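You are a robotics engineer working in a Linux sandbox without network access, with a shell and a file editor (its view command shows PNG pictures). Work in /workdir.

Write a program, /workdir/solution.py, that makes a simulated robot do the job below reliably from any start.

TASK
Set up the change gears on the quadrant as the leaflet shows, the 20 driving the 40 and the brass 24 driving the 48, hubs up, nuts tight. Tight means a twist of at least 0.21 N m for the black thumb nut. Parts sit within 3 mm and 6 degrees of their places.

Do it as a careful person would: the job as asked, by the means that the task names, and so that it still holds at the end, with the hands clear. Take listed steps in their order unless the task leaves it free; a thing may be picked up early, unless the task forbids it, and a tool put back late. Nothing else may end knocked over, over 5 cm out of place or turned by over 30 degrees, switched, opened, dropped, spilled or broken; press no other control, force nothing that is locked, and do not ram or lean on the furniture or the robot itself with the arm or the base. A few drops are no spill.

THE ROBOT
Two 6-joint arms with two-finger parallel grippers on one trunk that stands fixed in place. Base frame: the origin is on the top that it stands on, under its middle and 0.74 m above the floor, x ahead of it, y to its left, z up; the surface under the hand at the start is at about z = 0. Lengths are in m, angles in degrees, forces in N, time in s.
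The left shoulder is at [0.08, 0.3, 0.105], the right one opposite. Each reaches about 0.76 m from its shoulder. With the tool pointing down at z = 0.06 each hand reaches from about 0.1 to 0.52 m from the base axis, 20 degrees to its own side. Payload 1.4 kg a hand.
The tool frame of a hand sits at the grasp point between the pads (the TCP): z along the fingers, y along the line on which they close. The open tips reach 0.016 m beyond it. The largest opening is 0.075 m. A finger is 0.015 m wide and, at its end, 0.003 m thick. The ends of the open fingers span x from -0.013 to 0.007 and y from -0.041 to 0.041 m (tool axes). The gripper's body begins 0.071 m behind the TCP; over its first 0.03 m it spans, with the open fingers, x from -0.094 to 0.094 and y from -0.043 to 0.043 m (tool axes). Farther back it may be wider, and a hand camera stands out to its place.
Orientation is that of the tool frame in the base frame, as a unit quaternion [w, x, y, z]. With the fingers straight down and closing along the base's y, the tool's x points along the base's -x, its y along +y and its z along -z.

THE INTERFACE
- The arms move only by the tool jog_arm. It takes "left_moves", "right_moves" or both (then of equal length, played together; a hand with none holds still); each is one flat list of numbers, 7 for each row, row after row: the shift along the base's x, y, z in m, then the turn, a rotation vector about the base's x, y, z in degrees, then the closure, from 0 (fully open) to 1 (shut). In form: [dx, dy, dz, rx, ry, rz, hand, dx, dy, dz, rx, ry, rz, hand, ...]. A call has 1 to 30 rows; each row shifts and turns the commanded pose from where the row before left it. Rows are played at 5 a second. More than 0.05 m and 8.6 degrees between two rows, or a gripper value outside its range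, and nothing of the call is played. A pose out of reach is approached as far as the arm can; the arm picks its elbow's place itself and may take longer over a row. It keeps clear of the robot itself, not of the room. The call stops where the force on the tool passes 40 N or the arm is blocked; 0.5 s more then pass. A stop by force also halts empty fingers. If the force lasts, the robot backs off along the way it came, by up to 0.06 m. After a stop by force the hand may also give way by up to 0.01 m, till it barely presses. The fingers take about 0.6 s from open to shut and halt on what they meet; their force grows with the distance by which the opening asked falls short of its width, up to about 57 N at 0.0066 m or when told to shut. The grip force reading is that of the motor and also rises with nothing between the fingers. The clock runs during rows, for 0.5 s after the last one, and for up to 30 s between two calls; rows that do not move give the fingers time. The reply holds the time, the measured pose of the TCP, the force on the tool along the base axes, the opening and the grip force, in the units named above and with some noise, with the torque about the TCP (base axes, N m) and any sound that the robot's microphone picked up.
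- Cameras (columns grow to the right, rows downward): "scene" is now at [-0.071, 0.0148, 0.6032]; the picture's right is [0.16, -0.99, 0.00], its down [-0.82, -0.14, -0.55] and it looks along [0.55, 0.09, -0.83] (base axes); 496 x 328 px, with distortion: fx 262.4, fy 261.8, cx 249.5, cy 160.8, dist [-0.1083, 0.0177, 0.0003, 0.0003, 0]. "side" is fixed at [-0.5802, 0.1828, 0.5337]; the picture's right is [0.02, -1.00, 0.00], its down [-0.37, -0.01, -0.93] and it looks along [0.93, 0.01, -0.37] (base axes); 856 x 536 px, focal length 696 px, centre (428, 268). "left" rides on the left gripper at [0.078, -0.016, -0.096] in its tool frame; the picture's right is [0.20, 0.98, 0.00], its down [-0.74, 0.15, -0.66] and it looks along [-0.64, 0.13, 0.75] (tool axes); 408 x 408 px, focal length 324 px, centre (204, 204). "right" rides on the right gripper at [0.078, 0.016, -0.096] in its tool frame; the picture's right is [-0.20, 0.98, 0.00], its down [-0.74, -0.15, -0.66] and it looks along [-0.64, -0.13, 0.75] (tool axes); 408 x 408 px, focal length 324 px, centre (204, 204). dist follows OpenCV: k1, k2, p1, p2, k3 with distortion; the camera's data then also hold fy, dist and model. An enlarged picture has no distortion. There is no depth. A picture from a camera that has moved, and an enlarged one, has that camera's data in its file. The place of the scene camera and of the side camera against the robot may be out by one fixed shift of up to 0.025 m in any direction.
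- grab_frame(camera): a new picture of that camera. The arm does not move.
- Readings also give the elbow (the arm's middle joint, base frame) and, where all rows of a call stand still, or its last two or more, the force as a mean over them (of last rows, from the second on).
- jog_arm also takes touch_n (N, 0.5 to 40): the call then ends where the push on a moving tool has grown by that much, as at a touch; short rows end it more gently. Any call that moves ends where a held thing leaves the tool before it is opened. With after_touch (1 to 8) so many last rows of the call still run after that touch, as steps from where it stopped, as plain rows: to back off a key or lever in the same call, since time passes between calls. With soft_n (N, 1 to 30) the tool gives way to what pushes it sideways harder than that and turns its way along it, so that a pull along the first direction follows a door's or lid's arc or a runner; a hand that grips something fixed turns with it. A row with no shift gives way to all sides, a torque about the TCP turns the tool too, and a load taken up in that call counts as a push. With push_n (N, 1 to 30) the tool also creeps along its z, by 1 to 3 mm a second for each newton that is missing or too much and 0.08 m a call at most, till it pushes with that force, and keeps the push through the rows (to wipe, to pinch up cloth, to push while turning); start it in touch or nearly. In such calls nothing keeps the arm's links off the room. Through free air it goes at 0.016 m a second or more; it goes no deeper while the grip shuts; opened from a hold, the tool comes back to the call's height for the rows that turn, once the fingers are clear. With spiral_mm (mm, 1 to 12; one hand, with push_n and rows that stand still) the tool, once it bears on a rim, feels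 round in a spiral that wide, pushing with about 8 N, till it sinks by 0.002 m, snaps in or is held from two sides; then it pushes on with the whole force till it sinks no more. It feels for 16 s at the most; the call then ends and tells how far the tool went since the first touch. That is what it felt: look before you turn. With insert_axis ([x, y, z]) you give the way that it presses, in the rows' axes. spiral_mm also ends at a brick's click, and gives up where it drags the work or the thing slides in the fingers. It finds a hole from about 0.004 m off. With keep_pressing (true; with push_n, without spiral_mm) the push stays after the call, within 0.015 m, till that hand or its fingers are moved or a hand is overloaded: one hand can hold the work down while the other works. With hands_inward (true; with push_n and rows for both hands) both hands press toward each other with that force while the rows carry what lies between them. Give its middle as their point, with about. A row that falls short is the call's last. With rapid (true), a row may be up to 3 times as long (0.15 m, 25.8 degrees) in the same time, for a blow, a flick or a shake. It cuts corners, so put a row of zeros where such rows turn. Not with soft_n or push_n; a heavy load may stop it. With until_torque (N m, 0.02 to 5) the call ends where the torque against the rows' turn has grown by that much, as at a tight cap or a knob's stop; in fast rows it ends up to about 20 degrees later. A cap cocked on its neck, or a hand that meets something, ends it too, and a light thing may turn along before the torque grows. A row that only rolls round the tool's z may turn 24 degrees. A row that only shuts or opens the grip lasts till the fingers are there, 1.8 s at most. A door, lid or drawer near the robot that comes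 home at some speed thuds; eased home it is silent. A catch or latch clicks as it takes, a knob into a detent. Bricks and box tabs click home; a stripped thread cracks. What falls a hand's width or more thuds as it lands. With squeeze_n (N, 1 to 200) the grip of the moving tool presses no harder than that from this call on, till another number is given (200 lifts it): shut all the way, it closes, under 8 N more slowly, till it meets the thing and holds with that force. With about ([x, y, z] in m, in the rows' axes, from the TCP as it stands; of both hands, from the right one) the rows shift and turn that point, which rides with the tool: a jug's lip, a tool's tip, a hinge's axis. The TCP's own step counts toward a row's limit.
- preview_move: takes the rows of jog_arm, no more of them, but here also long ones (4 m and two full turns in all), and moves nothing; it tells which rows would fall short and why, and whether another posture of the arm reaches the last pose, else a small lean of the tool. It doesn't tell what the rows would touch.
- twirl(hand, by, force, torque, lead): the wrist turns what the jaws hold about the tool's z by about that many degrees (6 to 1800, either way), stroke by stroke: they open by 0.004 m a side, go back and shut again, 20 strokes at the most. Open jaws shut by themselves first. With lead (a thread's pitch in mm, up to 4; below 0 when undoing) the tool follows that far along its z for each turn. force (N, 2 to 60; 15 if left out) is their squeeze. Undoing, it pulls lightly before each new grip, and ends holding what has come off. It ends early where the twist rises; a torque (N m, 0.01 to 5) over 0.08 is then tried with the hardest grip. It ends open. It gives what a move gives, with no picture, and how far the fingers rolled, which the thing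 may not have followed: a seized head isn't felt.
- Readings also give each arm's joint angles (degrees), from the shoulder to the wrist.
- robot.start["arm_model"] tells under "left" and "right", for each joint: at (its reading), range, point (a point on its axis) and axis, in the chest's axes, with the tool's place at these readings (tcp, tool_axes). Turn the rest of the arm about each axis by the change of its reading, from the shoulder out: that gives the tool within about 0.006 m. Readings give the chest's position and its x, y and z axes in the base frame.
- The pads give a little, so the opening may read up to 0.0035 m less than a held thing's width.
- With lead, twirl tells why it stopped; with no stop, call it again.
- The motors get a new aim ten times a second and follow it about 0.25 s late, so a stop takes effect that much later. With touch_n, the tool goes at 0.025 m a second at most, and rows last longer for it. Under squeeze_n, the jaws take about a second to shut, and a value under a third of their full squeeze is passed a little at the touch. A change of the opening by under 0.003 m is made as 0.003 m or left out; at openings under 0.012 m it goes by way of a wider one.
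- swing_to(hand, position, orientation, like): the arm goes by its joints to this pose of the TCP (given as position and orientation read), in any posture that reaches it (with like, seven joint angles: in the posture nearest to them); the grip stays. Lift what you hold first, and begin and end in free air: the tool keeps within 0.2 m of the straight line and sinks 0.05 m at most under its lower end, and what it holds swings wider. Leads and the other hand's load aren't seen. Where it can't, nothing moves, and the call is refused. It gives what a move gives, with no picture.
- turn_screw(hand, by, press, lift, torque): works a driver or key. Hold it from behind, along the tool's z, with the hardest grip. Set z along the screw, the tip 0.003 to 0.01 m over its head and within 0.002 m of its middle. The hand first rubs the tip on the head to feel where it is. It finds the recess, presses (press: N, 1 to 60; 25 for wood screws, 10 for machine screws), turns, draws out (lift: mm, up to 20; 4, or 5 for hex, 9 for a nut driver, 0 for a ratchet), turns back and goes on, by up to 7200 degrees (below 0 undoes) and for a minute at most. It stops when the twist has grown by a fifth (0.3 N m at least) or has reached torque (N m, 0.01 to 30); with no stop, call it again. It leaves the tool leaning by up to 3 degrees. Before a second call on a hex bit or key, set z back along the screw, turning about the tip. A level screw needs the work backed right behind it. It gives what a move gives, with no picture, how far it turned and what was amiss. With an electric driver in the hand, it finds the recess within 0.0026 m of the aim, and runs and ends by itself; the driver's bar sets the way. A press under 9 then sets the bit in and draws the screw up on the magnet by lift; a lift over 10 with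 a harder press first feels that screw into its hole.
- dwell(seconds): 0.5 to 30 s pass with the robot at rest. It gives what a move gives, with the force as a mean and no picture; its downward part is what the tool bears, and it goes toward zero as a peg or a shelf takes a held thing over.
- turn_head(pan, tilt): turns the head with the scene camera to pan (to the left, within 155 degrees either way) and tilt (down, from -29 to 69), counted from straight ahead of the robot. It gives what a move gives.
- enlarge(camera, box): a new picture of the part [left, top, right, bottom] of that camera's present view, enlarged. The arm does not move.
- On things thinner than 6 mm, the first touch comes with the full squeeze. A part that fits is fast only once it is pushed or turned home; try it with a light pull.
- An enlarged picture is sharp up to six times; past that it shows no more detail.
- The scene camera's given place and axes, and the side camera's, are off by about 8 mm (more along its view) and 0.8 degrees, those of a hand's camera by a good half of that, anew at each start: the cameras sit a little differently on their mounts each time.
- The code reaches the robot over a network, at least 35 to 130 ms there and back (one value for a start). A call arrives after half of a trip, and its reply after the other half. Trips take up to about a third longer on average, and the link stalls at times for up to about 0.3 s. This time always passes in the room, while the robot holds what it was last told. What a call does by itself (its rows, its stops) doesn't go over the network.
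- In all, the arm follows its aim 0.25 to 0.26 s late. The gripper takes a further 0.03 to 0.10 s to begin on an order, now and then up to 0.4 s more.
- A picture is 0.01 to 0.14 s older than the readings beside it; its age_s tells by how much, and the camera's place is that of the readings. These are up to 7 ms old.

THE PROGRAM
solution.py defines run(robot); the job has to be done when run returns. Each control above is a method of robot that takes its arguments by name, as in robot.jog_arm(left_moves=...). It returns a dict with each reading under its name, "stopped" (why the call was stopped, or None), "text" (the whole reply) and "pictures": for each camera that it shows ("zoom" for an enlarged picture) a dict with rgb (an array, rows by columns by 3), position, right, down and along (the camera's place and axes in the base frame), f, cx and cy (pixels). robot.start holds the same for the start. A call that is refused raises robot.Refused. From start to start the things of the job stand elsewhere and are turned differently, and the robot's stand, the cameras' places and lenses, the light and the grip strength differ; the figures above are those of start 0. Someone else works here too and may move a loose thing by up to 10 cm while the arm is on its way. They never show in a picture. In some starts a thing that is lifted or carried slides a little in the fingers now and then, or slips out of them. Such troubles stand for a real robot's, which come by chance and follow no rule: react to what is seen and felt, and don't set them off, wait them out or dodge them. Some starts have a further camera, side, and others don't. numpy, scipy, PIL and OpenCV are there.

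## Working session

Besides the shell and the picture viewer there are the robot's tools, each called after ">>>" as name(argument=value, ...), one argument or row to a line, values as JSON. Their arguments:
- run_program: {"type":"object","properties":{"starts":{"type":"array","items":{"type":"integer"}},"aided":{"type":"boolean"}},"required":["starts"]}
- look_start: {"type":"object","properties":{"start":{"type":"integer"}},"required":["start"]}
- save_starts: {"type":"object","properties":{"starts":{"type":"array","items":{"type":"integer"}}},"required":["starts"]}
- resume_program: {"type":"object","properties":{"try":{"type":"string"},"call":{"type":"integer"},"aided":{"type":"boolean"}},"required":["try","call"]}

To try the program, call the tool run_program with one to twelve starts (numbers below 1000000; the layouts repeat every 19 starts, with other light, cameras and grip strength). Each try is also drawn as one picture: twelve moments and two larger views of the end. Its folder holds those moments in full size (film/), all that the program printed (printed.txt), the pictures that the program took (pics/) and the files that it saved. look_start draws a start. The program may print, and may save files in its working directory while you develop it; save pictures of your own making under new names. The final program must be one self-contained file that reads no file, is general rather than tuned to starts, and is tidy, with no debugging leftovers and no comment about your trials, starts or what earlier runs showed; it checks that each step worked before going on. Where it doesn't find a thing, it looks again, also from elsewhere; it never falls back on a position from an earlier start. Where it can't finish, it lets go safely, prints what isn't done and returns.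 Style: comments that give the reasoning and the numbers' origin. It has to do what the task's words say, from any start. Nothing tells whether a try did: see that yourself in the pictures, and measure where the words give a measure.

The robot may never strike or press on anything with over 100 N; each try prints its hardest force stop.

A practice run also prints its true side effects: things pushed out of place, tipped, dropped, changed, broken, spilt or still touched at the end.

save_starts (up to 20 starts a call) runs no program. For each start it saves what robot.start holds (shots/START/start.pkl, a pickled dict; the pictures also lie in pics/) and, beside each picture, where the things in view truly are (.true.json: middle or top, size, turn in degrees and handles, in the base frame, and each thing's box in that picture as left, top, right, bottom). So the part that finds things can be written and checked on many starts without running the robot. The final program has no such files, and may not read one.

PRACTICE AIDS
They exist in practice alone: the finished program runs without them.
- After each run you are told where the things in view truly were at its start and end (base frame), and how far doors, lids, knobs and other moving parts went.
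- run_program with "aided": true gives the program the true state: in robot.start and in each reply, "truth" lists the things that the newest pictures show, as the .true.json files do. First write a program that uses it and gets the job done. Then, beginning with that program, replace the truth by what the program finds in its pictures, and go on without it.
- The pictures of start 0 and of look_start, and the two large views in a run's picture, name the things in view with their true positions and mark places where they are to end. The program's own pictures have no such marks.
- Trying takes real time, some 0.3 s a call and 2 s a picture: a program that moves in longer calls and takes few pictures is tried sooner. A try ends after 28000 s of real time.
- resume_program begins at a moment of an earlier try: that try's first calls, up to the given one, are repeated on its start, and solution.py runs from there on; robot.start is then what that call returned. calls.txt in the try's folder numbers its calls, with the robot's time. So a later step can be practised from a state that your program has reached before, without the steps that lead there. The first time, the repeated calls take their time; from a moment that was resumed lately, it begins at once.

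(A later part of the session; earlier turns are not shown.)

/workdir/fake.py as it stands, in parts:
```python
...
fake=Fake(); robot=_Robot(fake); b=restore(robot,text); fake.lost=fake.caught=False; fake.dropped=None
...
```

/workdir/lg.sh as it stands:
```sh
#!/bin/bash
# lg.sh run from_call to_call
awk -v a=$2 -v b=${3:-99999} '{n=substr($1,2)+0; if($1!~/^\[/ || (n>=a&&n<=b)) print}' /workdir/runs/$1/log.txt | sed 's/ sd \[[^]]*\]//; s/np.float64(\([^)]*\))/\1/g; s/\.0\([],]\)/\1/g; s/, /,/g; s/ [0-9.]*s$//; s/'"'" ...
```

```bash
cd /workdir
W=160 ./lg.sh 020_start139 41 105 | head -40; echo; W=160 ./lg.sh 020_start144 41 110 | grep -v ' v[0-9]* ' | head -20
```

```text
[41]   v9 plate share 0.73 [1.1,1.1,0.8,-0.1,0.2,0.2] rng 0.0
[41] calibrate -> (left,[0.2,-0.5,1,1.7,-1.5,-1.1],[6.8,14.2,-0.6,-2.8,-0.6,-1.1],[-0.57,0.17,0.1],resid,[[0.7,0.4,-0.1,-0,0,-0.1],[-0.4,0.3,0.2,0.1,-0,0.1],[0.
[41] ===== bush A t 83.1
[41] plan -> (bush,[328.6,290.4,0],0,False,left,direct,True,q,[-8,3,121,48,7,45],pitch,8)
[45]   v10 bush share 0.65 [-0.6,0.8,0.7,-0.2,0.1,0] rng -0.1
[45]   key None best 77 0.23 rival 0.23 az -60
[45] examine -> (trim,[2.2,1.2,-0.8])
[45] plan -> (bush,[328.6,290.4,0],-42,False,left,direct,True,q,[-5,3,121,46,1,-2],pitch,8)
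[48]   v11 bush share 0.64 [-0.2,0.4,0,0.1,-0.2,-0] rng -0.0
[48]   key None best -41 0.38 rival 0.27 az 132
[48] examine -> (trim,[1.8,0.3,-1.2])
[48] plan -> (bush,[328.6,290.4,0],7,False,left,direct,True,q,[-5,3,121,46,1,-2],pitch,8)
[55]   v12 bush share 0.54 [0.3,0.1,0.2,0,0,-0] rng 0.1
[55] take -> (opening,17.5,held,[1.8,0.1,32.5],tilt,7.8)
[55] mount (bush,A)
[58]   v13 bush share 0.58 [0.1,0,-0,-0,0,0] rng -0.0
[59]   v14 plate share 0.73 [1.4,-0.5,3.1,-0.2,-0.3,-0.1] rng -0.1
[61]   v15 bush share 0.53 [-0,0.1,-0,-0.1,-0,0] rng 0.0
[62]   v16 plate share 0.73 [-1.1,1.4,-0.5,0.1,0.2,0.1] rng 0.1
[62] take_aim -> ([-0.1,-1,-2.7,0.1,0.1,-0],q,[-9,30,61,79,-2,-28])
[82] press_down -> (depth 50.6 left -0.9,[452.5,246.5,33.1],[0.4,-0.9,-0.6])
[84] mount -> done
[87]   v17 plate share 0.83 [-0.1,0.2,-1.6,-0.1,0.1,0.2] rng 0.0
[88]   v18 bush share 0.62 [0,-0.2,-0.3,-0.2,-0.3,0] rng 0.5
[88]   v19 bush share 0.64 [-0.1,-0.1,-0.2,-0.1,-0.3,0] rng 0.7
[88]   key None best 90 0.27 rival 0.25 az -52
[90]   v20 plate share 0.72 [0.2,-1.3,-0.1,0.3,-0.1,-0.4] rng -0.0
[91]   v21 bush share 0.54 [-0.1,0.3,-0.4,0.2,-0.4,-0] rng 0.2
[91]   v22 bush share 0.54 [-0.2,0.2,-0.2,0.2,-0.3,0] rng 0.5
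[91]   key None best -13 0.43 rival 0.30 az 135
[94]   v23 plate share 0.75 [-0.3,1.2,-0.2,-0.2,0.1,0.3] rng -0.0
[95]   v24 bush share 0.49 [-0.3,-0.3,-0.4,-0.1,0,0] rng 0.7
[95]   v25 bush share 0.49 [-0.3,-0.1,-0.2,-0.1,0,-0] rng 0.9
[95]   key None best -16 0.49 rival 0.35 az -123
[97]   v26 plate share 0.76 [-0.2,-1.6,0.2,0.2,-0,-0.6] rng -0.0
[98]   v27 bush share 0.56 [0.2,0.2,-0.6,0,-0.4,0] rng 0.5
[98]   v28 bush share 0.56 [-0.1,0.3,-0.3,0,-0.3,0] rng 1.0
[98]   key None best -154 0.27 rival 0.24 az 30
[100]   v29 plate share 0.69 [0.6,1.1,0.2,-0,-0.2,0.4] rng 0.0
[101]   v30 bush share 0.60 [-0.1,0.3,-0.1,0.6,-0.1,0] rng 0.8

[41] calibrate -> (left,[-1.2,-0.6,0.5,-1,-0.8,-1.9],[14.3,-1.8,0.3,3.2,-0.9,-7.4],[0.21,-0.14,-0.2],resid,[[0.6,0.1,-0.1,0,0,0],[-0.4,0.1,0,0,-0.2,0],[0.1,0.8,
[41] ===== bush A t 85.4
[41] plan -> (bush,[329.9,249.2,0],0,False,left,direct,True,q,[-9,-3,128,44,11,42],pitch,16)
[45]   key None best 79 0.23 rival 0.23 az -58
[45] examine -> (trim,[0.1,0.7,-0.8])
[45] plan -> (bush,[329.9,249.2,0],-42,False,left,direct,True,q,[-9,-3,128,44,11,41],pitch,16)
[55] take -> (opening,17.4,held,[6.3,0.3,33.4],tilt,15.9)
[55] mount (bush,A)
[63] take_aim -> ([0.3,-0.5,-3.2,-0.2,-0,0.1],q,[-10,27,67,74,-8,-30])
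[79] press_down -> (depth 50.7 left -1.4,[473.3,219.5,32.6],[0.1,0.3,0.3])
[81] mount -> done
[85]   key None best 53 0.51 rival 0.44 az -85
[88]   key None best -100 0.31 rival 0.26 az 52
[92]   key None best 17 0.53 rival 0.44 az -86
[95]   key None best -135 0.28 rival 0.24 az 52
[98]   key None best -87 0.30 rival 0.28 az 31
[98] inspect TROUBLE stud A could not be made out
[98] PRINT Trouble: stud A could not be made out
[98] free_hand (left,[443.8,183.5,125.9],None,74.89999999999999)
[99] free_hand -> left
```

```bash
cd /workdir; ls; wc -l src/*.py; cat mk.sh rs.sh lg.sh
```

```text
__pycache__
ba.py
dbg.py
ed.py
exp1.py
exp2.py
exp3.py
exp4.py
exp5.py
exp6.py
exp7.py
exp_base.py
f1.py
fake.py
fit0.py
kin0.py
lay.py
lg.sh
lib.py
mk.sh
mont.py
my
p1.py
p2.py
pics
q1.py
q2.py
rs.sh
runs
shots
solution.py
src
st.py
start0
t1.py
t10.py
t11.py
t12.py
t13.py
t14.py
t15.py
t16.py
t17.py
t18.py
t2.py
t3.py
t4.py
t5.py
t6.py
t7.py
t8.py
t9.py
  120 src/a_geom.py
  191 src/b_shapes.py
  261 src/c_vision.py
  137 src/d_survey.py
  223 src/e_arm.py
  193 src/f_bench.py
  257 src/g_hands.py
  468 src/h_job.py
 1850 total
#!/bin/bash
# mk.sh [extra files]: development build
cd /workdir; for f in src/*.py; do cat $f; echo; echo; done > solution.py; cat dbg.py "$@" >> solution.py; python3 -m py_compile solution.py
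#!/bin/bash
# rs.sh run call exp.py : development build that resumes from a checkpoint
cd /workdir; ./mk.sh $3; echo "STATE='$(cat runs/$1/state_$(printf %04d $2).b64)'" >> solution.py
#!/bin/bash
# lg.sh run from_call to_call
awk -v a=$2 -v b=${3:-99999} '{n=substr($1,2)+0; if($1!~/^\[/ || (n>=a&&n<=b)) print}' /workdir/runs/$1/log.txt | sed 's/ sd \[[^]]*\]//; s/np.float64(\([^)]*\))/\1/g; s/\.0\([],]\)/\1/g; s/, /,/g; s/ [0-9.]*s$//; s/'"'"'//g' | cut -c1-${W:-150}
```

```bash
cd /workdir; cat src/h_job.py
```

```text
# ---------------------------------------------------------------------------
# The job
# ---------------------------------------------------------------------------

# The leaflet's steps 2 to 8. Stud A is 60 mm from the middle stud B (20 + 40 teeth), and C 72 mm (24 + 48).
STEPS = ([(BUSH, stud) for stud in "ABC"]
         + [(GEAR_20, "A"), (SPACER, "C"), (GEAR_40, "B"), (SPACER, "A"), (GEAR_24, "B"), (GEAR_48, "C")]
         + [(WASHER, stud) for stud in "ABC"] + [(NUT, stud) for stud in "ABC"])
SEATS = [0.0, 4.0, 24.0, 44.0, 49.0]  # heights above the collar, from the bush up to the nut
DRIVERS = {GEAR_40: GEAR_20, GEAR_48: GEAR_24}
SEATED = 2.5  # a picture gives a part's height to about 1 mm
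HOVER = STUD_TOP + 12
THREAD_PITCH = 1.25  # M8
TIGHT = 0.21  # N m
NUT_OPENING = 46.0  # leaves 9 mm on either side while the hand swings back round a nut
ATTEMPTS = 7


class Job(Hands):

    def __init__(self, robot):
        super().__init__(robot)
        self.done = 0  # how many of the steps are finished
        self.idle_twists = []  # what the wrist's friction alone reads as, from strokes on a free nut

    def stud_pose(self, stud, height, yaw):
        return upright(apply(self.quadrant, STUDS[stud]) + UP * height, yaw)

    def finished(self):
        """The assembly as it will be."""
        return quadrant_things(self.quadrant) + [
            Thing(shape, self.stud_pose(stud, SEATS[level], 0))
            for stud in STUDS for level, shape in enumerate(shape for shape, at in STEPS if at == stud)]

    def key(self, shape, stud):
        """The yaw that the part needs on the stud, or None if any will do."""
        return yaw_of(self.stacks[stud][0].T) if shape.teeth or shape is SPACER else None

    def neighbours(self, stud):
        """The obstacles for work on a stud: everything but itself and its parts."""
        own = apply(self.quadrant, STUDS[stud])
        return self.obstacles(self.left, [t for t in self.assembly() if t.shape is not PLATE and apart(t.place, own) < 5])

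    def sweep(self, grip, stud, height):
        """A nut's yaws along the widest clockwise stroke that the hand can make when it holds it like grip."""
        arm, hand, obstacles = self.left, inv(grip), self.neighbours(stud)
        place = self.stud_pose(stud, height, 0)[:3, 3]
        yaws = arm.heading(place) - np.arctan2(-hand[0, 1], hand[1, 1]) + np.arange(91, -92, -7) * DEG
        costs = [self.awkwardness(arm, [upright(place, yaw) @ hand], obstacles, NUT_OPENING) for yaw in yaws]
        return yaws[largest_patch(np.isfinite(costs))]

    def seating(self, held, stud):
        """The cost and the yaw of the best way to put the held part on the stud."""
        arm, key = self.left, self.key(held.shape, stud)
        if held.shape is NUT:  # far from the middle of the pads, a nut rolls out of them when it is turned
            yaws = self.sweep(held.T, stud, HOVER)
            return (6 - len(yaws) / 4.5, yaws[0]) if len(yaws) > 12 and held.T[2, 2] < -np.cos(21 * DEG) else (np.inf, 0.0)
        own, obstacles = apply(self.quadrant, STUDS[stud]), self.neighbours(stud)
        options = []
        for yaw in np.arange(0, 360, 15) * DEG if key is None or not held.turned else [key]:
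            poses = [self.stud_pose(stud, z, yaw) @ inv(held.T) for z in (SEATS[len(self.stacks[stud])], HOVER)]
            cost = self.awkwardness(arm, poses, obstacles, held.shape.width + 12)
            if held.shape is BUSH:  # the key has to be seen later, so it had better face the robot
                cost += 1 + np.cos(yaw - arm.heading(own))
            options.append((cost, yaw))
        return min(options)

    def plan(self, part, stud, inertia=0.0):
        """The arm and the grasp for the part, and whether it can go on the stud from that grasp.

        inertia is the cost of turning the hand by a radian from where it is.
        """
        def grasps_of(arm):
            return sorted([(cost + inertia * np.linalg.norm(offset(arm.tool(), T)[3:]), T)
                           for cost, T in self.grasps(arm, part)], key=lambda pair: pair[0])

        grasps = grasps_of(self.left)
        best = (np.inf, None)
        for cost, T in grasps:
            if stud and cost < best[0] and T[2, 2] < -np.cos(27 * DEG):
                cost += self.seating(Thing(part.shape, inv(T) @ part.T, part.turned), stud)[0]
                best = min(best, (cost, T), key=lambda pair: pair[0])
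        if best[0] < (np.inf if part.relays > 1 else 9 + inertia):
            return self.left, best[1], True
        options = [(cost, self.left, T) for cost, T in grasps[:1]]
        if not options or options[0][0] > 7 + inertia:
            options += [(cost + 3, self.right, T) for cost, T in grasps_of(self.right)[:1]]
        return (*min(options, key=lambda option: option[0], default=(0, None, None))[1:], False)

    def pick(self, part, stud):
        """Picks the part up, for the stud if it can. Returns the arm, and whether it could."""
        arm, T, direct = self.plan(part, stud)
        if arm is None:
            self.drag(part)
            arm, T, direct = self.plan(part, stud)
        if arm is None:
            raise Trouble(f"the {part.shape.name} is still out of reach")
        if arm is self.right:
            self.park(self.left)
            if not arm.sights:
                arm.origin = arm.origin + self.left.errors[6:9]
                self.calibrate(arm)
        arm.set_fingers(part.shape.width + 14)
        for looks in range(5):
            self.travel(arm, drawn_back(T, LIFT))
            self.examine(arm, part)
            if direct and not part.turned and self.key(part.shape, stud) is not None:
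                self.find_keyway(arm, part)
            planned, T, direct = self.plan(part, stud, 1 + 2 * looks)
            if planned is not arm:
                raise Trouble(f"the {part.shape.name} needs the other hand")
            miss = offset(arm.tool(), drawn_back(T, LIFT))
            if np.linalg.norm(miss[:3]) < 20 and np.linalg.norm(miss[3:]) < 13 * DEG:
                self.take(arm, part, T, self.loose)
                return arm, direct
        raise Trouble(f"no steady grasp was found for the {part.shape.name}")

    def find_keyway(self, arm, part):
        for turn in np.radians([60, -60, 0, 100, -100]):
            post = next(self.viewpoints(arm, part.place + 15 * UP, 195, [turn], (0, 10, 20), 10), None)
            if post is not None:
                self.travel(arm, post)
                self.examine(arm, part)
                if part.turned:
                    return
        raise Trouble(f"the keyway of the {part.shape.name} was not seen")

    def relay(self, arm, part, key=None):
        self.put_down(arm, key if arm.held.turned else None).relays = part.relays + 1
        if arm is self.right:
            self.park(arm)

    def fetch(self, shape, stud):
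        """Ends with such a part in the left hand, held so that it can go on the stud."""
        while True:
            parts = [part for part in self.loose if part.shape is shape]
            if not parts:
                raise Trouble(f"no {shape.name} was found")
            part = min(parts, key=lambda part: (-part.relays, apart(part.place, self.quadrant[:3, 3])))
            if part.relays > 3:
                raise Trouble(f"the {shape.name} cannot be turned the right way")
            arm, direct = self.pick(part, stud)
            if direct:
                return
            self.relay(arm, part, self.key(shape, stud))

    # -- looking at the assembly --------------------------------------------

    def inspect(self, stud, heights=None):
        """Measures the stud's key and its last part, which is sought at the heights if any are given.

        Returns by how much that part is above its seat.
        """
        arm, stack = self.left, self.stacks[stud]
        bush, part = stack[0], stack[-1]
        heights = [part.place[2] - COLLAR_Z] if heights is None else heights
        guesses = [Thing(part.shape, self.stud_pose(stud, height, yaw_of(part.T))) for height in heights]
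        arm.set_fingers(FULL_OPENING)
        # The camera is behind the hand, so it faces the key when the hand points the opposite way.
        facing = wrap(yaw_of(bush.T) + np.pi - arm.heading(bush.place)) if len(stack) < 3 else 0.0
        turns = sorted(np.arange(-105, 106, 35) * DEG, key=lambda turn: abs(wrap(turn - facing)) + 0.3 * abs(turn))
        for turn in turns[:1] + turns[2::2] + turns[1::2]:
            post = next(self.viewpoints(arm, bush.place + 28 * UP, 205, [turn], (20, 12, 30), 12), None)
            if post is None:
                continue
            self.travel(arm, post)
            stack.pop()
            view, T, fit = self.sight_assembly(arm, 3, 0.7 * DEG, stud, guesses)
            others = self.assembly()
            stack.append(part)
            if fit.share < 0.3:
                continue
            arm.true_up(view, fit.T, T)
            view = arm.look(np.vstack([around(thing, 5) for thing in (bush, *guesses)]))
            fit = max([locate_part(view, guess, (0.6, 0.6, 5, 0.01, 0.01, 0.02), others) for guess in guesses],
                      key=lambda fit: fit.share)
            if fit.share < 0.3:
                continue
            excess = fit.T[2, 3] - COLLAR_Z - SEATS[len(stack) - 1]
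            part.T = self.stud_pose(stud, SEATS[len(stack) - 1] + excess * (excess > SEATED), yaw_of(fit.T))
            part.turned = bool(part.shape.teeth)
            if len(stack) < 3:
                fit = locate_part(view, bush, (0.5, 0.5, 0.5, 0.005, 0.005, 0.02), [t for t in self.assembly() if t is not bush])
                yaw = key_yaw(view, Thing(BUSH, fit.seeming), stack[1:])
                if yaw is None:
                    continue
                bush.T = upright(bush.place, yaw)
            return excess
        raise Trouble(f"stud {stud} could not be made out")

    def share_in_view(self, arm, T):
        """How much of the assembly the camera would see past the held part with the tool at T."""
        view = View(self.robot.start["pictures"][arm.side], T @ arm.mount())
        view.cover([apply(T, hull) for hull in arm.finger_hulls()] + arm.in_hand(T).hulls())
        return view.shows(view.pixels(visible_edges(self.assembly(), view.eye)[:, :3])).mean()

    def take_aim(self, arm, stud, T):
        """Brings the tool to T, and trues the arm up on the stud while it bears its load."""
        obstacles = self.obstacles(arm)
        stops = [T]
        if self.share_in_view(arm, T) < 0.3:  # a large gear hides the quadrant, so it stops beside it first
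            beside = [moved(T, np.cross(T[:3, 1], UP) * x + T[:3, 1] * y) for x in (0, -40, 40) for y in (-110, -80, 80, 110)]
            beside = [P for P in beside if self.awkwardness(arm, [P], obstacles, arm.opening, arm.held) < 5]
            stops = sorted(beside, key=lambda P: -self.share_in_view(arm, P))[:1] + stops
        doubts, seen = (3.5, 0.8 * DEG), False
        arm.trim = np.eye(4)
        for stop in stops:
            self.travel(arm, stop)
            arm.settle(stop, 3, 2)
            self.check_grip(arm)
            view, frame, fit = self.sight_assembly(arm, *doubts, stud, [arm.in_hand()])
            if fit.share > 0.3:
                arm.true_up(view, fit.T, frame)
                doubts, seen = (1.0, 0.2 * DEG), True
        if not seen:
            raise Trouble(f"stud {stud} was not seen from the hand")

    # -- mounting -----------------------------------------------------------

    def meshing_yaw(self, shape, stud, yaw):
        """The yaw nearest to the given one at which a gap of the gear faces a tooth of its driver."""
        driver = next(thing for thing in self.assembly() if thing.shape is DRIVERS[shape])
        line = np.arctan2(*(self.stud_pose(stud, 0, 0)[:3, 3] - driver.place)[1::-1])
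        phase = driver.shape.teeth * (yaw_of(driver.T) - line) + shape.teeth * (yaw - line - np.pi) - np.pi
        return yaw - wrap(phase) / shape.teeth

    def held_height(self):
        return self.left.in_hand().place[2] - COLLAR_Z

    def hover(self, stud):
        """Brings the held part to 5 mm above where it meets the stud. Returns its yaw."""
        arm = self.left
        cost, yaw = self.seating(arm.held, stud)
        if cost < np.inf:
            self.take_aim(arm, stud, self.stud_pose(stud, HOVER, yaw) @ inv(arm.held.T))
        if cost == np.inf or self.seating(arm.held, stud)[0] == np.inf:
            raise Trouble(f"the {arm.held.shape.name} sits too badly in the hand")
        # Washers and nuts first meet the thread, the other parts the shoulder or the bush's top.
        for level in [STUD_TOP] if arm.held.shape in (WASHER, NUT) else [STUD_TOP, SHOULDER_Z]:
            T = self.stud_pose(stud, level + 5, yaw) @ inv(arm.held.T)
            arm.line_to(T, pace=6)
            arm.settle(T, 1.0, 4)
        return yaw

    def mount(self, stud):
        """Slides the held part down the stud, and lets go when it is home."""
        arm, stack = self.left, self.stacks[stud]
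        shape, seat = arm.held.shape, SEATS[len(stack)]
        keyed = self.key(shape, stud) is not None

        def slide_to(level):
            # The finger tips stand out below a washer, so that it falls the last few millimetres.
            for attempt in range(8):
                arm.press_down(self.held_height() - level + 1)
                if self.held_height() < level + (4.5 if shape is WASHER else 1.8):
                    return
                arm.wiggle(arm.in_hand().place, 1 + 0.3 * attempt, (3 + attempt) * DEG * keyed)
            raise Trouble(f"the {shape.name} sticks on stud {stud}")

        yaw = self.hover(stud)
        if shape in DRIVERS:
            slide_to(seat + TEETH_TOP + 2.5)
            arm.turn_about(arm.in_hand().place, self.meshing_yaw(shape, stud, yaw) - yaw)
        slide_to(seat)
        stack.append(Thing(shape, self.stud_pose(stud, seat, yaw_of(arm.in_hand().T)), bool(shape.teeth)))
        self.let_go(arm, max(15, STUD_TOP + 8 - seat - shape.grip_z))

    def take_off(self, stud):
        """Lifts the stud's last part off again."""
        arm, part = self.left, self.stacks[stud][-1]
        grasps = self.grasps(arm, part, self.neighbours(stud))
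        if not grasps:
            raise Trouble(f"the hand cannot get at the {part.shape.name} on stud {stud}")
        part.turned = False
        arm.set_fingers(part.shape.width + 14)
        self.travel(arm, lifted(grasps[0][1], LIFT))
        self.take(arm, part, grasps[0][1], self.stacks[stud])

    # -- the nuts -----------------------------------------------------------

    def stroke(self, grip, stud, height, yaws, **options):
        """Turns the hand about the stud through the yaws. Returns the height to which that takes a nut."""
        arm = self.left
        heights = np.maximum(height + THREAD_PITCH * (yaws - yaws[0]) / (2 * np.pi), SEATS[-1])
        arm.play([arm.posture(self.stud_pose(stud, z, yaw) @ inv(grip)) for z, yaw in zip(heights[1:], yaws[1:])], **options)
        if not arm.reply["stopped"]:
            self.idle_twists.append(arm.twist())
        return heights[-1]

    def start_nut(self, stud):
        """Sets the held nut on the thread and turns it, and lets go when a light pull shows that it has caught."""
        arm = self.left
        for _ in range(3):
            self.hover(stud)
            # On the thread the nut stands 3.5 mm below the stud's top. If it rests on the top, turning helps it in.
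            for radius in (1.5, 2.5, 3.5):
                arm.press_down(12)
                if self.held_height() < STUD_TOP - 1:
                    break
                arm.wiggle(arm.in_hand().place, radius, 0)
            # Aiming 2 mm low keeps the nut bearing on the thread.
            self.stroke(arm.held.T, stud, self.held_height() - 2, self.sweep(arm.held.T, stud, HOVER))
            caught = self.held_height()
            # 15 mm take up the arm's slack and pull with about 5 N.
            arm.line_to(above(arm.tool(), 15), pace=4)
            if self.held_height() < caught + 3 and arm.grips(NUT):
                self.stacks[stud].append(Thing(NUT, self.stud_pose(stud, caught, 0)))
                arm.held = None
                arm.line_to(above(arm.tool(), -10), pace=4)
                arm.set_fingers(NUT_OPENING)
                arm.line_to(above(arm.tool(), 25))
                return
            arm.line_to(above(arm.tool(), HOVER - self.held_height()), pace=6)
        raise Trouble(f"the nut does not take the thread of stud {stud}")

    def screw_down(self, stud):
        """Runs the stud's nut down stroke by stroke, and tightens it."""
        arm, nut = self.left, self.stacks[stud][-1]
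        height = max(nut.place[2] - COLLAR_Z, SEATS[-1])
        grips = [inv(grasp_pose(Thing(NUT, np.eye(4)), 0, pitch)) for pitch in GRASP_PITCHES[:2]]
        grip, yaws = max([(grip, self.sweep(grip, stud, height + 2)) for grip in grips], key=lambda pair: len(pair[1]))

        def tool_at(yaw):
            return self.stud_pose(stud, height, yaw) @ inv(grip)

        def regrip(yaw):
            arm.set_fingers(NUT_OPENING)
            now = yaws.mean() + wrap(yaw_of(arm.tool() @ grip) - yaws.mean())
            arm.play([arm.posture(tool_at(a)) for a in np.linspace(now, yaw, 2 + int(abs(yaw - now) / 0.26))[1:]], rapid=True)
            arm.settle(tool_at(yaw), 1.5, 2)
            arm.set_fingers(0, squeeze_n=200)
            if not arm.grips(NUT):
                raise Trouble(f"the fingers missed the nut on stud {stud}")

        arm.set_fingers(NUT_OPENING)
        self.travel(arm, above(tool_at(yaws[0]), 22))
        arm.settle(above(tool_at(yaws[0]), 22), 1.5, 2)
        arm.line_to(tool_at(yaws[0]), pace=6)
        # The thread is about six turns long. The strokes go on for up to ten.
        for _ in range(int(10 * 2 * np.pi / np.ptp(yaws))):
            regrip(yaws[0])
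            height = self.stroke(grip, stud, height, yaws, until_torque=0.15)
            nut.T = self.stud_pose(stud, height, 0)
            if arm.reply["stopped"]:
                regrip(yaws.mean() + 25 * DEG)
                if self.tighten(nut):
                    arm.set_fingers(NUT_OPENING)
                    arm.line_to(above(arm.tool(), 25))
                    return
        raise Trouble(f"the nut on stud {stud} does not get tight")

    def tighten(self, nut):
        """Turns on in small steps while reading the twist. Returns whether the nut is tight."""
        arm, friction, best = self.left, np.median(self.idle_twists), 0.0
        # A seated nut takes about 0.1 N m more with each step, and the fingers slip near 0.55 N m.
        for _ in range(12):
            arm.turn_about(nut.place, -4 * DEG)
            twists = [arm.twist()]
            for _ in range(2):
                arm.read(self.robot.dwell(seconds=0.5))
                twists.append(arm.twist())
            best = max(best, np.mean(twists) - friction)
            if best > 1.6 * TIGHT:
                break
        # The mean of three readings is good to about 0.03 N m.
        return best > TIGHT + 0.06

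    # -- the whole job ------------------------------------------------------

    def clear_way(self, shape, stud):
        """Moves parts away that the hand could not get at once this one is on its stud."""
        coming = Thing(shape, self.stud_pose(stud, SEATS[len(self.stacks[stud])], 0))
        for part in list(self.loose):
            if part.shape in STOCK and part.shape not in (shape, GEAR_32) and apart(part.place, coming.place) < 120:
                now, later = ([cost for cost, _ in self.grasps(self.left, part, self.obstacles(self.left, [part], also))]
                              for also in ([], [coming]))
                if now and min(later, default=np.inf) > max(6, now[0] + 2):
                    self.relay(self.pick(part, None)[0], part)

    def step(self, shape, stud, level):
        """Puts one part on. It takes up from wherever an earlier attempt has ended."""
        if len(self.stacks[stud]) == level:
            if shape in DRIVERS:
                self.clear_way(shape, stud)
            if self.key(shape, stud) is not None:  # a bush spins freely, so it may have been turned since
                self.inspect(stud)
            self.fetch(shape, stud)
            (self.start_nut if shape is NUT else self.mount)(stud)
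        excess = self.inspect(stud)
        if shape is NUT:
            self.screw_down(stud)
            excess = self.inspect(stud)
        if excess > SEATED:
            if shape is not NUT:
                self.take_off(stud)
            raise Trouble(f"the {shape.name} on stud {stud} was {excess:.0f} mm too high")

    def free_hand(self, arm):
        """Gets a hand up and empty, whatever it was doing."""
        lost = None
        if arm.held:
            arm.set_fingers(0)
            if not arm.grips(arm.held.shape):
                lost, arm.held = arm.in_hand(), None
        if not arm.held:
            arm.set_fingers(min(FULL_OPENING, max(arm.opening, lost.shape.width if lost else 0) + 14))
        T = arm.tool()
        studs = [stud for stud in STUDS if apart(T[:3, 3], self.stud_pose(stud, 0, 0)[:3, 3]) < 20]
        rise = (COLLAR_Z + HOVER + 20 if studs else LIFT + 10) - T[2, 3]
        if rise > 0:
            arm.line_to(lifted(T, rise), pace=6)
        if arm.held:
            self.put_down(arm)
        if lost and studs and self.next_part(studs[0]) is lost.shape:
            self.look_on_stud(lost.shape, studs[0])

    def next_part(self, stud):
        return ([shape for shape, at in STEPS if at == stud] + [None])[len(self.stacks[stud])]

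    def look_on_stud(self, shape, stud):
        """A part that fell while it was over its stud may have stayed on it, at any height."""
        stack = self.stacks[stud]
        heights = np.arange(SEATS[len(stack)], STUD_TOP, 12)
        stack.append(Thing(shape, self.stud_pose(stud, heights[0], 0)))
        try:
            self.inspect(stud, heights)
        except Trouble:
            stack.pop()

    def insist(self, action, *arguments):
        for attempt in range(ATTEMPTS):
            try:
                if attempt:
                    self.free_hand(self.left)
                    if self.right.sights:
                        self.free_hand(self.right)
                        self.park(self.right)
                    if len(self.left.sights) > 3:
                        self.search_bench()
                return action(*arguments)
            except (Trouble, self.robot.Refused) as trouble:
                print(f"Trouble: {trouble}")
        raise Trouble(f"{ATTEMPTS} attempts at one step failed")

    def work(self):
        self.get_bearings()
        self.insist(self.calibrate, self.left)
        self.insist(self.search_bench, False)
        for shape, stud in STEPS:
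            self.insist(self.step, shape, stud, len(self.stacks[stud]))
            self.done += 1

    def withdraw(self):
        for arm in (self.left, self.right):
            if arm.sights:
                self.free_hand(arm)
                self.park(arm)


def run(robot):
    job = Job(robot)
    for action in (job.work, job.withdraw):
        try:
            action()
        except (Trouble, robot.Refused) as trouble:
            print(f"Stopped: {trouble}")
    left = [f"{shape.name} on stud {stud}" for shape, stud in STEPS[job.done:]]
    print("Not done: " + ", ".join(left) if left else "The change gears are set up and the nuts are tight.")
```

```bash
cd /workdir; cat src/a_geom.py src/b_shapes.py
```

```text
import itertools

import cv2
import numpy as np
from scipy import ndimage
from scipy.optimize import least_squares
from scipy.spatial import cKDTree
from scipy.spatial.transform import Rotation

DEG = np.pi / 180
UP = np.array([0.0, 0.0, 1.0])


class Trouble(Exception):
    """A step did not work and has to be tried afresh."""


# ---------------------------------------------------------------------------
# Poses: 4 x 4 matrices, lengths in mm, angles in radians
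# ---------------------------------------------------------------------------

def rot(vector):
    return cv2.Rodrigues(np.array(vector, float))[0]


def rot_log(R):
    return Rotation.from_matrix(R).as_rotvec()


def pose(R=np.eye(3), p=(0, 0, 0)):
    T = np.eye(4)
    T[:3, :3], T[:3, 3] = R, p
    return T


def inv(T):
    return pose(T[:3, :3].T, -T[:3, :3].T @ T[:3, 3])


def upright(p, yaw=0.0):
    return pose(rot(yaw * UP), p)


def yaw_of(T):
    return np.arctan2(T[1, 0], T[0, 0])


def apply(T, points):
    return np.asarray(points, float) @ T[:3, :3].T + T[:3, 3]


def moved(T, shift=(0, 0, 0), turn=(0, 0, 0)):
    """T shifted, and turned about its own origin, both along the outer axes."""
    return pose(rot(turn) @ T[:3, :3], T[:3, 3] + shift)


def offset(A, B):
    """The shift and the turn with which moved() takes A to B."""
    return np.r_[B[:3, 3] - A[:3, 3], rot_log(B[:3, :3] @ A[:3, :3].T)]


def apart(a, b):
    return np.linalg.norm((np.asarray(a) - b)[:2])


def wrap(angle, period=2 * np.pi):
    return (angle + period / 2) % period - period / 2


def hand_axes(yaw, pitch):
    """Tool axes with the fingers closing level, pointing down and by pitch towards yaw."""
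    return rot(yaw * UP) @ rot([0, np.pi - pitch, 0])


# ---------------------------------------------------------------------------
# The arm's links, from robot.start["arm_model"] with all joints turned to zero
# ---------------------------------------------------------------------------

SHOULDER, UPPER_ARM, FOREARM, WRIST = 20.0, 264.0, np.array([-60.0, 0, 245.0]), 74.0
HAND = np.array([44.0, 0, 166.3])
FOREARM_BEND = np.arctan2(FOREARM[0], FOREARM[2])
# The robot's joint ranges, but the elbow stops short of straight, where the arm cannot be steered.
JOINT_LOW = np.radians([-145, -88, 24, -88, -88, -118])
JOINT_HIGH = np.radians([145, 118, 175, 88, 88, 118])


def links(q):
    """Elbow, forearm's end, the wrist's pose and the tool's pose, from the first joint."""
    R = rot(q[0] * UP)
    shoulder = R[:, 0] * SHOULDER
    R = R @ rot([0, q[1], 0])
    elbow = shoulder + R[:, 2] * UPPER_ARM
    R = R @ rot([0, q[2], 0])
    end = elbow + R @ FOREARM
    R = R @ rot([0, q[3], 0])
    wrist = pose(R, end + R[:, 2] * WRIST)
    R = R @ rot([q[4], 0, 0]) @ rot(q[5] * UP)
    return elbow, end, wrist, pose(R, wrist[:3, 3] + R @ HAND)


def joints(T):
    """The inverse of links(). A pose out of reach gives a straight elbow."""
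    wrist = T[:3, 3] - T[:3, :3] @ HAND
    heading = np.arctan2(wrist[1], wrist[0])
    M = rot(-heading * UP) @ T[:3, :3]
    pitch = np.arctan2(M[0, 2], M[2, 2]) % (2 * np.pi)
    out = np.hypot(wrist[0], wrist[1]) - SHOULDER - WRIST * np.sin(pitch)
    up = wrist[2] - WRIST * np.cos(pitch)
    a, b = UPPER_ARM, np.linalg.norm(FOREARM)
    bend = np.arccos(np.clip((out ** 2 + up ** 2 - a * a - b * b) / (2 * a * b), -1, 1))
    shoulder = np.arctan2(out, up) - np.arctan2(b * np.sin(bend), a + b * np.cos(bend))
    elbow = bend - FOREARM_BEND
    return np.array([heading, shoulder, elbow, pitch - shoulder - elbow,
                     -np.arcsin(np.clip(M[1, 2], -1, 1)), np.arctan2(M[1, 0], M[1, 1])])


def joint_margin(q):
    return min((q - JOINT_LOW).min(), (JOINT_HIGH - q).min())


# ---------------------------------------------------------------------------
# What the things look like. All sizes were measured in enlarged pictures.
# ---------------------------------------------------------------------------

SPACING = 1.5  # between the points that stand for an edge


def circle(radius, z, x=0.0, y=0.0):
    """Edge points, one row each: the place and the edge's direction."""
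    a = np.linspace(0, 2 * np.pi, max(12, round(2 * np.pi * radius / SPACING)), endpoint=False)
    c, s = np.cos(a), np.sin(a)
    return np.c_[x + radius * c, y + radius * s, z + 0 * a, -s, c, 0 * a]


def line(*corners, spacing=SPACING):
    """Edge points along straight lines from corner to corner."""
    rows = []
    for a, b in zip(np.array(corners, float), np.array(corners[1:], float)):
        length = np.linalg.norm(b - a)
        count = max(1, round(length / spacing))
        rows += [np.r_[a + (b - a) * (k + 0.5) / count, (b - a) / length] for k in range(count)]
    return np.array(rows)


def place_edges(T, edges):
    return np.c_[apply(T, edges[:, :3]), edges[:, 3:] @ T[:3, :3].T]


class Shape:
    """A turned part, standing on z = 0.

    rings (radius, z) are its circular edges and walls (radius, from z, to z) its outlines.
    tubes (inner radius, outer radius, from z, to z) fill it, and hide what is behind them.
    marks are the edges that depend on how it is turned; the key or keyway is along +x.
    slabs (pose, half length, half width, radius added all round, from z, to z) fill what is not round.
    """

    def __init__(self, name, rings=(), walls=(), tubes=(), marks=(), slabs=(), colour="grey", teeth=0,
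                 width=0.0, grip_z=0.0, squeeze=25):
        self.name, self.walls, self.tubes, self.colour, self.teeth = name, walls, tubes, colour, teeth
        self.rings = np.vstack([np.empty((0, 6))] + [circle(*ring) for ring in rings])
        self.marks = np.vstack([np.empty((0, 6)), *marks])
        self.solids = [(np.eye(4), 0, 0, *tube[1:]) for tube in tubes] + list(slabs)
        self.radius = max([np.hypot(*solid[1:3]) + solid[3] for solid in self.solids], default=0)
        self.height = max([solid[5] for solid in self.solids], default=0)
        self.hulls = []  # point sets whose convex hulls fill it
        for T, x, y, radius, low, high in self.solids:
            points = np.vstack([circle(max(radius, 1), z)[:, :3] for z in (low, high)])
            self.hulls.append(apply(T, points + np.sign(points) * [x, y, 0]))
        # Where it is gripped: the width there, the height of the finger tips, the force in N.
        self.width, self.grip_z, self.squeeze = width, grip_z, squeeze


# The keyway's mouth, and the foot of its 1 mm chamfer.
KEYWAY = np.vstack([line((9.6, 4, 20), (13.1, 4, 20), (13.1, -4, 20), (9.6, -4, 20), spacing=0.8),
                    line((9, 3, 19), (12.1, 3, 19), (12.1, -3, 19), (9, -3, 19), spacing=0.8)])
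KEY = np.vstack([line((11.9, y, 5), (11.9, y, 37.5), (9.1, y, 40.3)) for y in (-2.27, 2.27)]
                + [line((x, -2.2, z), (x, 2.2, z), spacing=0.7) for x, z in ((11.9, 37.5), (9.1, 40.3))])
TEETH_TOP = 11.0


def tooth_edges(count):
    """The teeth seen on the gear's face. Module 2: the pitch radius in mm is the tooth count."""
    flank = [(count - 2.2, 1.7), (count, 1.25), (count + 1.85, 0.55)]
    corners = flank + [(x, -y) for x, y in flank[::-1]]
    tooth = line(*[(x, y, TEETH_TOP - 0.25) for x, y in corners], spacing=3)
    root = np.array([[count - 2.7, 0, TEETH_TOP - 0.25, 0, 1, 0]])
    pitch = 2 * np.pi / count
    tooth = np.vstack([tooth, place_edges(upright((0, 0, 0), pitch / 2), root)])
    return np.vstack([place_edges(upright((0, 0, 0), k * pitch), tooth) for k in range(count)])


def gear(count, colour="grey"):
    return Shape(f"{count}-tooth gear",
                 rings=[(15.4, TEETH_TOP), (15.4, 19.55), (14.95, 20), (10.25, 20), (9.25, 19)],
                 walls=[(15.4, 12, 19)],
                 tubes=[(9.25, count + 2, 0, TEETH_TOP - 0.3), (9.25, 15.4, 0, 19), (10.25, 14.95, 19, 20)],
                 marks=[tooth_edges(count)], colour=colour, teeth=count,
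                 width=31, grip_z=TEETH_TOP + 1.5, squeeze=50 if count > 30 else 35)


GEAR_20, GEAR_24, GEAR_32, GEAR_40, GEAR_48 = gear(20), gear(24, "warm"), gear(32), gear(40), gear(48)
BUSH = Shape("bush", rings=[(13, 0.5), (13, 3.6), (9.05, 4), (9, 43.1), (8.2, 44), (7.2, 44), (6.2, 43)],
             walls=[(9, 6, 42)], tubes=[(6.2, 13, 0, 3.6), (6.2, 9, 0, 43), (7.2, 8.2, 43, 44)],
             marks=[KEY], colour="warm", width=18, grip_z=20)
SPACER = Shape("spacer", rings=[(16, 0.45), (16, 19.55), (15.55, 20), (10.25, 20), (9.25, 19)],
               walls=[(16, 1, 19)], tubes=[(9.25, 16, 0, 19), (10.25, 15.55, 19, 20)],
               marks=[KEYWAY], colour="red", width=32, grip_z=6)
WASHER = Shape("washer", rings=[(14, 0.4), (14, 4.6), (13.6, 5), (4.96, 5), (4.34, 4.4)],
               tubes=[(4.34, 14, 0, 4.4), (4.96, 13.6, 4.4, 5)], width=28, grip_z=0.8)
NUT = Shape("nut", rings=[(13.8, 6.8), (13.8, 17.3), (13.2, 18), (5.2, 18), (4.2, 17)],
            walls=[(13.9, 8, 16.5)], tubes=[(4.2, 9, 0, 6.8), (4.2, 13.8, 6.8, 17), (5.2, 13.2, 17, 18)],
            width=28, grip_z=6.5)
PEG_SEAT = 20.0  # a washer on the peg strip lies this high

# A stud stands on its collar: a 12 mm shaft, then an M8 thread.
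SHOULDER_Z, STUD_TOP = 44.0, 60.6
STUD = Shape("stud", rings=[(15, -0.55), (6.1, 0), (6.1, SHOULDER_Z), (2.9, STUD_TOP)],
             walls=[(6, 2, 42), (3.85, 47, 58)],
             tubes=[(0, 15, -4, -0.6), (0, 6, 0, SHOULDER_Z), (0, 3.85, SHOULDER_Z, 59.5), (0, 2.9, 59.5, STUD_TOP)])

# The quadrant's frame has its origin on the collar of the middle stud.
COLLAR_Z = 35.0  # above the table
STUDS = {"A": (60.4, 0.0, 0.0), "B": (0.0, 0.0, 0.0), "C": (-64.53, -32.82, 0.0)}
PLATE_Z = -4.1
PLATE_CORNERS = [(60.4, 0, 24), (0, 0, 30), (-64.53, -32.82, 30), (11.55, -42.45, 23.8)]  # x, y, radius


def plate_edges():
    """The outline of the quadrant's plate, which wraps its four round corners, and the hole in it."""
    corners = np.vstack([circle(r, PLATE_Z, x, y) for x, y, r in PLATE_CORNERS])[:, :2]
    hull = cv2.convexHull(corners.astype(np.float32))[:, 0]
    outline = line(*[(x, y, PLATE_Z) for x, y in (*hull, hull[0])])
    return np.vstack([outline[::2], circle(12.7, PLATE_Z, *PLATE_CORNERS[3][:2])])


PLATE = Shape("plate", marks=[plate_edges()],
              slabs=[(upright((x, y, 0)), 0, 0, radius, -16, PLATE_Z) for x, y, radius in PLATE_CORNERS]
              + [(upright((-2, -16.4, 0), 14.7 * DEG), 40, 9, 26, -16, PLATE_Z),
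                 (upright((-4.5, 0, 0), 14.7 * DEG), 65, 50, 0, -COLLAR_Z, -26)])  # the last is its foot
STRIP = Shape("peg strip", slabs=[(np.eye(4), 70, 22, 0, 0, PEG_SEAT)], colour="warm")
# The leaflet's frame is at the middle of its lower edge, with x pointing behind it.
LEAFLET_WIDTH = 420
LEAFLET = Shape("leaflet", slabs=[(pose(rot([0, -62 * DEG, 0])) @ upright((150, 0, 0)), 150, LEAFLET_WIDTH / 2, 0, -5, 0),
                                  (upright((96, 0, 0)), 96, LEAFLET_WIDTH / 2, 0, 0, 5)])

# The robot's own mast, which leans back by 11 degrees, and the foot of an arm.
MAST = Shape("mast", tubes=[(0, 52, 0, 55), (0, 42, 0, 110)],
             slabs=[(pose(rot([0, -11 * DEG, 0]), (0, 0, 90)), 0, 0, 24, 0, 350)])
ARM_FOOT = Shape("arm's foot", tubes=[(0, 55, 0, 150)], slabs=[(np.eye(4), 38, 102, 0, 0, 5)])
WALL = Shape("wall", slabs=[(upright((500, 0, 0)), 500, 2000, 0, 0, 2000)])
UNKNOWN = Shape("unknown thing", tubes=[(0, 50, 0, 44)])
# Hands travel above the tallest loose part, wherever someone may have put it.
LAYER = Shape("loose parts", slabs=[(np.eye(4), 2000, 2000, 0, 0, 44)])

# The fingers in the tool's frame, with y counted from the gripping face.
TIP_Z, TIP_X = 12.5, 5.8
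FINGER_BACK = [(-6.2, 0, TIP_Z), (-10.1, 0, 8.5), (-20.5, 0, -4), (-35.3, 0, -25)]
FINGER_FRONT = [(TIP_X, 0, TIP_Z), (TIP_X, 2.5, TIP_Z), (TIP_X, 4.9, 0), (TIP_X, 7.5, -15)]
FINGER_ROOT = [(TIP_X, 0, -60), (TIP_X, 25, -60), (-70, 0, -55), (-70, 25, -60)]


def finger(points, side, opening):
    return [(x, side * (y + opening / 2), z) for x, y, z in points]


class Thing:
    """A shape at a pose. Its marks count only when it is known how it is turned."""

    def __init__(self, shape, T, turned=False):
        self.shape, self.T, self.turned = shape, T, turned
        self.surveyed = False  # whether the head measured its place, together with its neighbours'
        self.relays = 0  # how often it was moved nearer

    @property
    def place(self):
        return self.T[:3, 3]

    def edges(self, eye):
        rows = [self.shape.rings] + [self.shape.marks] * self.turned
        x, y, _ = apply(inv(self.T), eye)
        for radius, low, high in self.shape.walls:
            for side in (-1, 1):
                a = np.arctan2(y, x) + side * np.arccos(min(1, radius / np.hypot(x, y)))
                rows.append(line(*[(radius * np.cos(a), radius * np.sin(a), z) for z in (low, high)]))
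        return place_edges(self.T, np.vstack(rows))

    def hides(self, points, eye):
        """Whether the ray from each point to the eye runs through one of the tubes."""
        start = apply(inv(self.T), points)
        ray = apply(inv(self.T), eye) - start
        ray[np.abs(ray) < 1e-9] = 1e-9
        nearest = -(start[:, :2] * ray[:, :2]).sum(1) / (ray[:, :2] ** 2).sum(1)
        hidden = np.zeros(len(points), bool)
        for inner, outer, low, high in self.shape.tubes:
            a, b = np.sort(np.clip([(z - start[:, 2]) / ray[:, 2] for z in (low + 0.05, high - 0.05)], 0, 1), 0)
            r = [np.hypot(*(start[:, :2] + t[:, None] * ray[:, :2]).T) for t in (a, b, np.clip(nearest, a, b))]
            hidden |= (b > a) & (r[2] < outer - 0.05) & (np.maximum(r[0], r[1]) > inner + 0.05)
        return hidden

    def hulls(self):
        return [apply(self.T, points) for points in self.shape.hulls]


def visible_edges(things, eye, others=()):
    edges = np.vstack([thing.edges(eye) for thing in things])
    for thing in (*things, *others):
        edges = edges[~thing.hides(edges[:, :3], eye)]
    return edges
```

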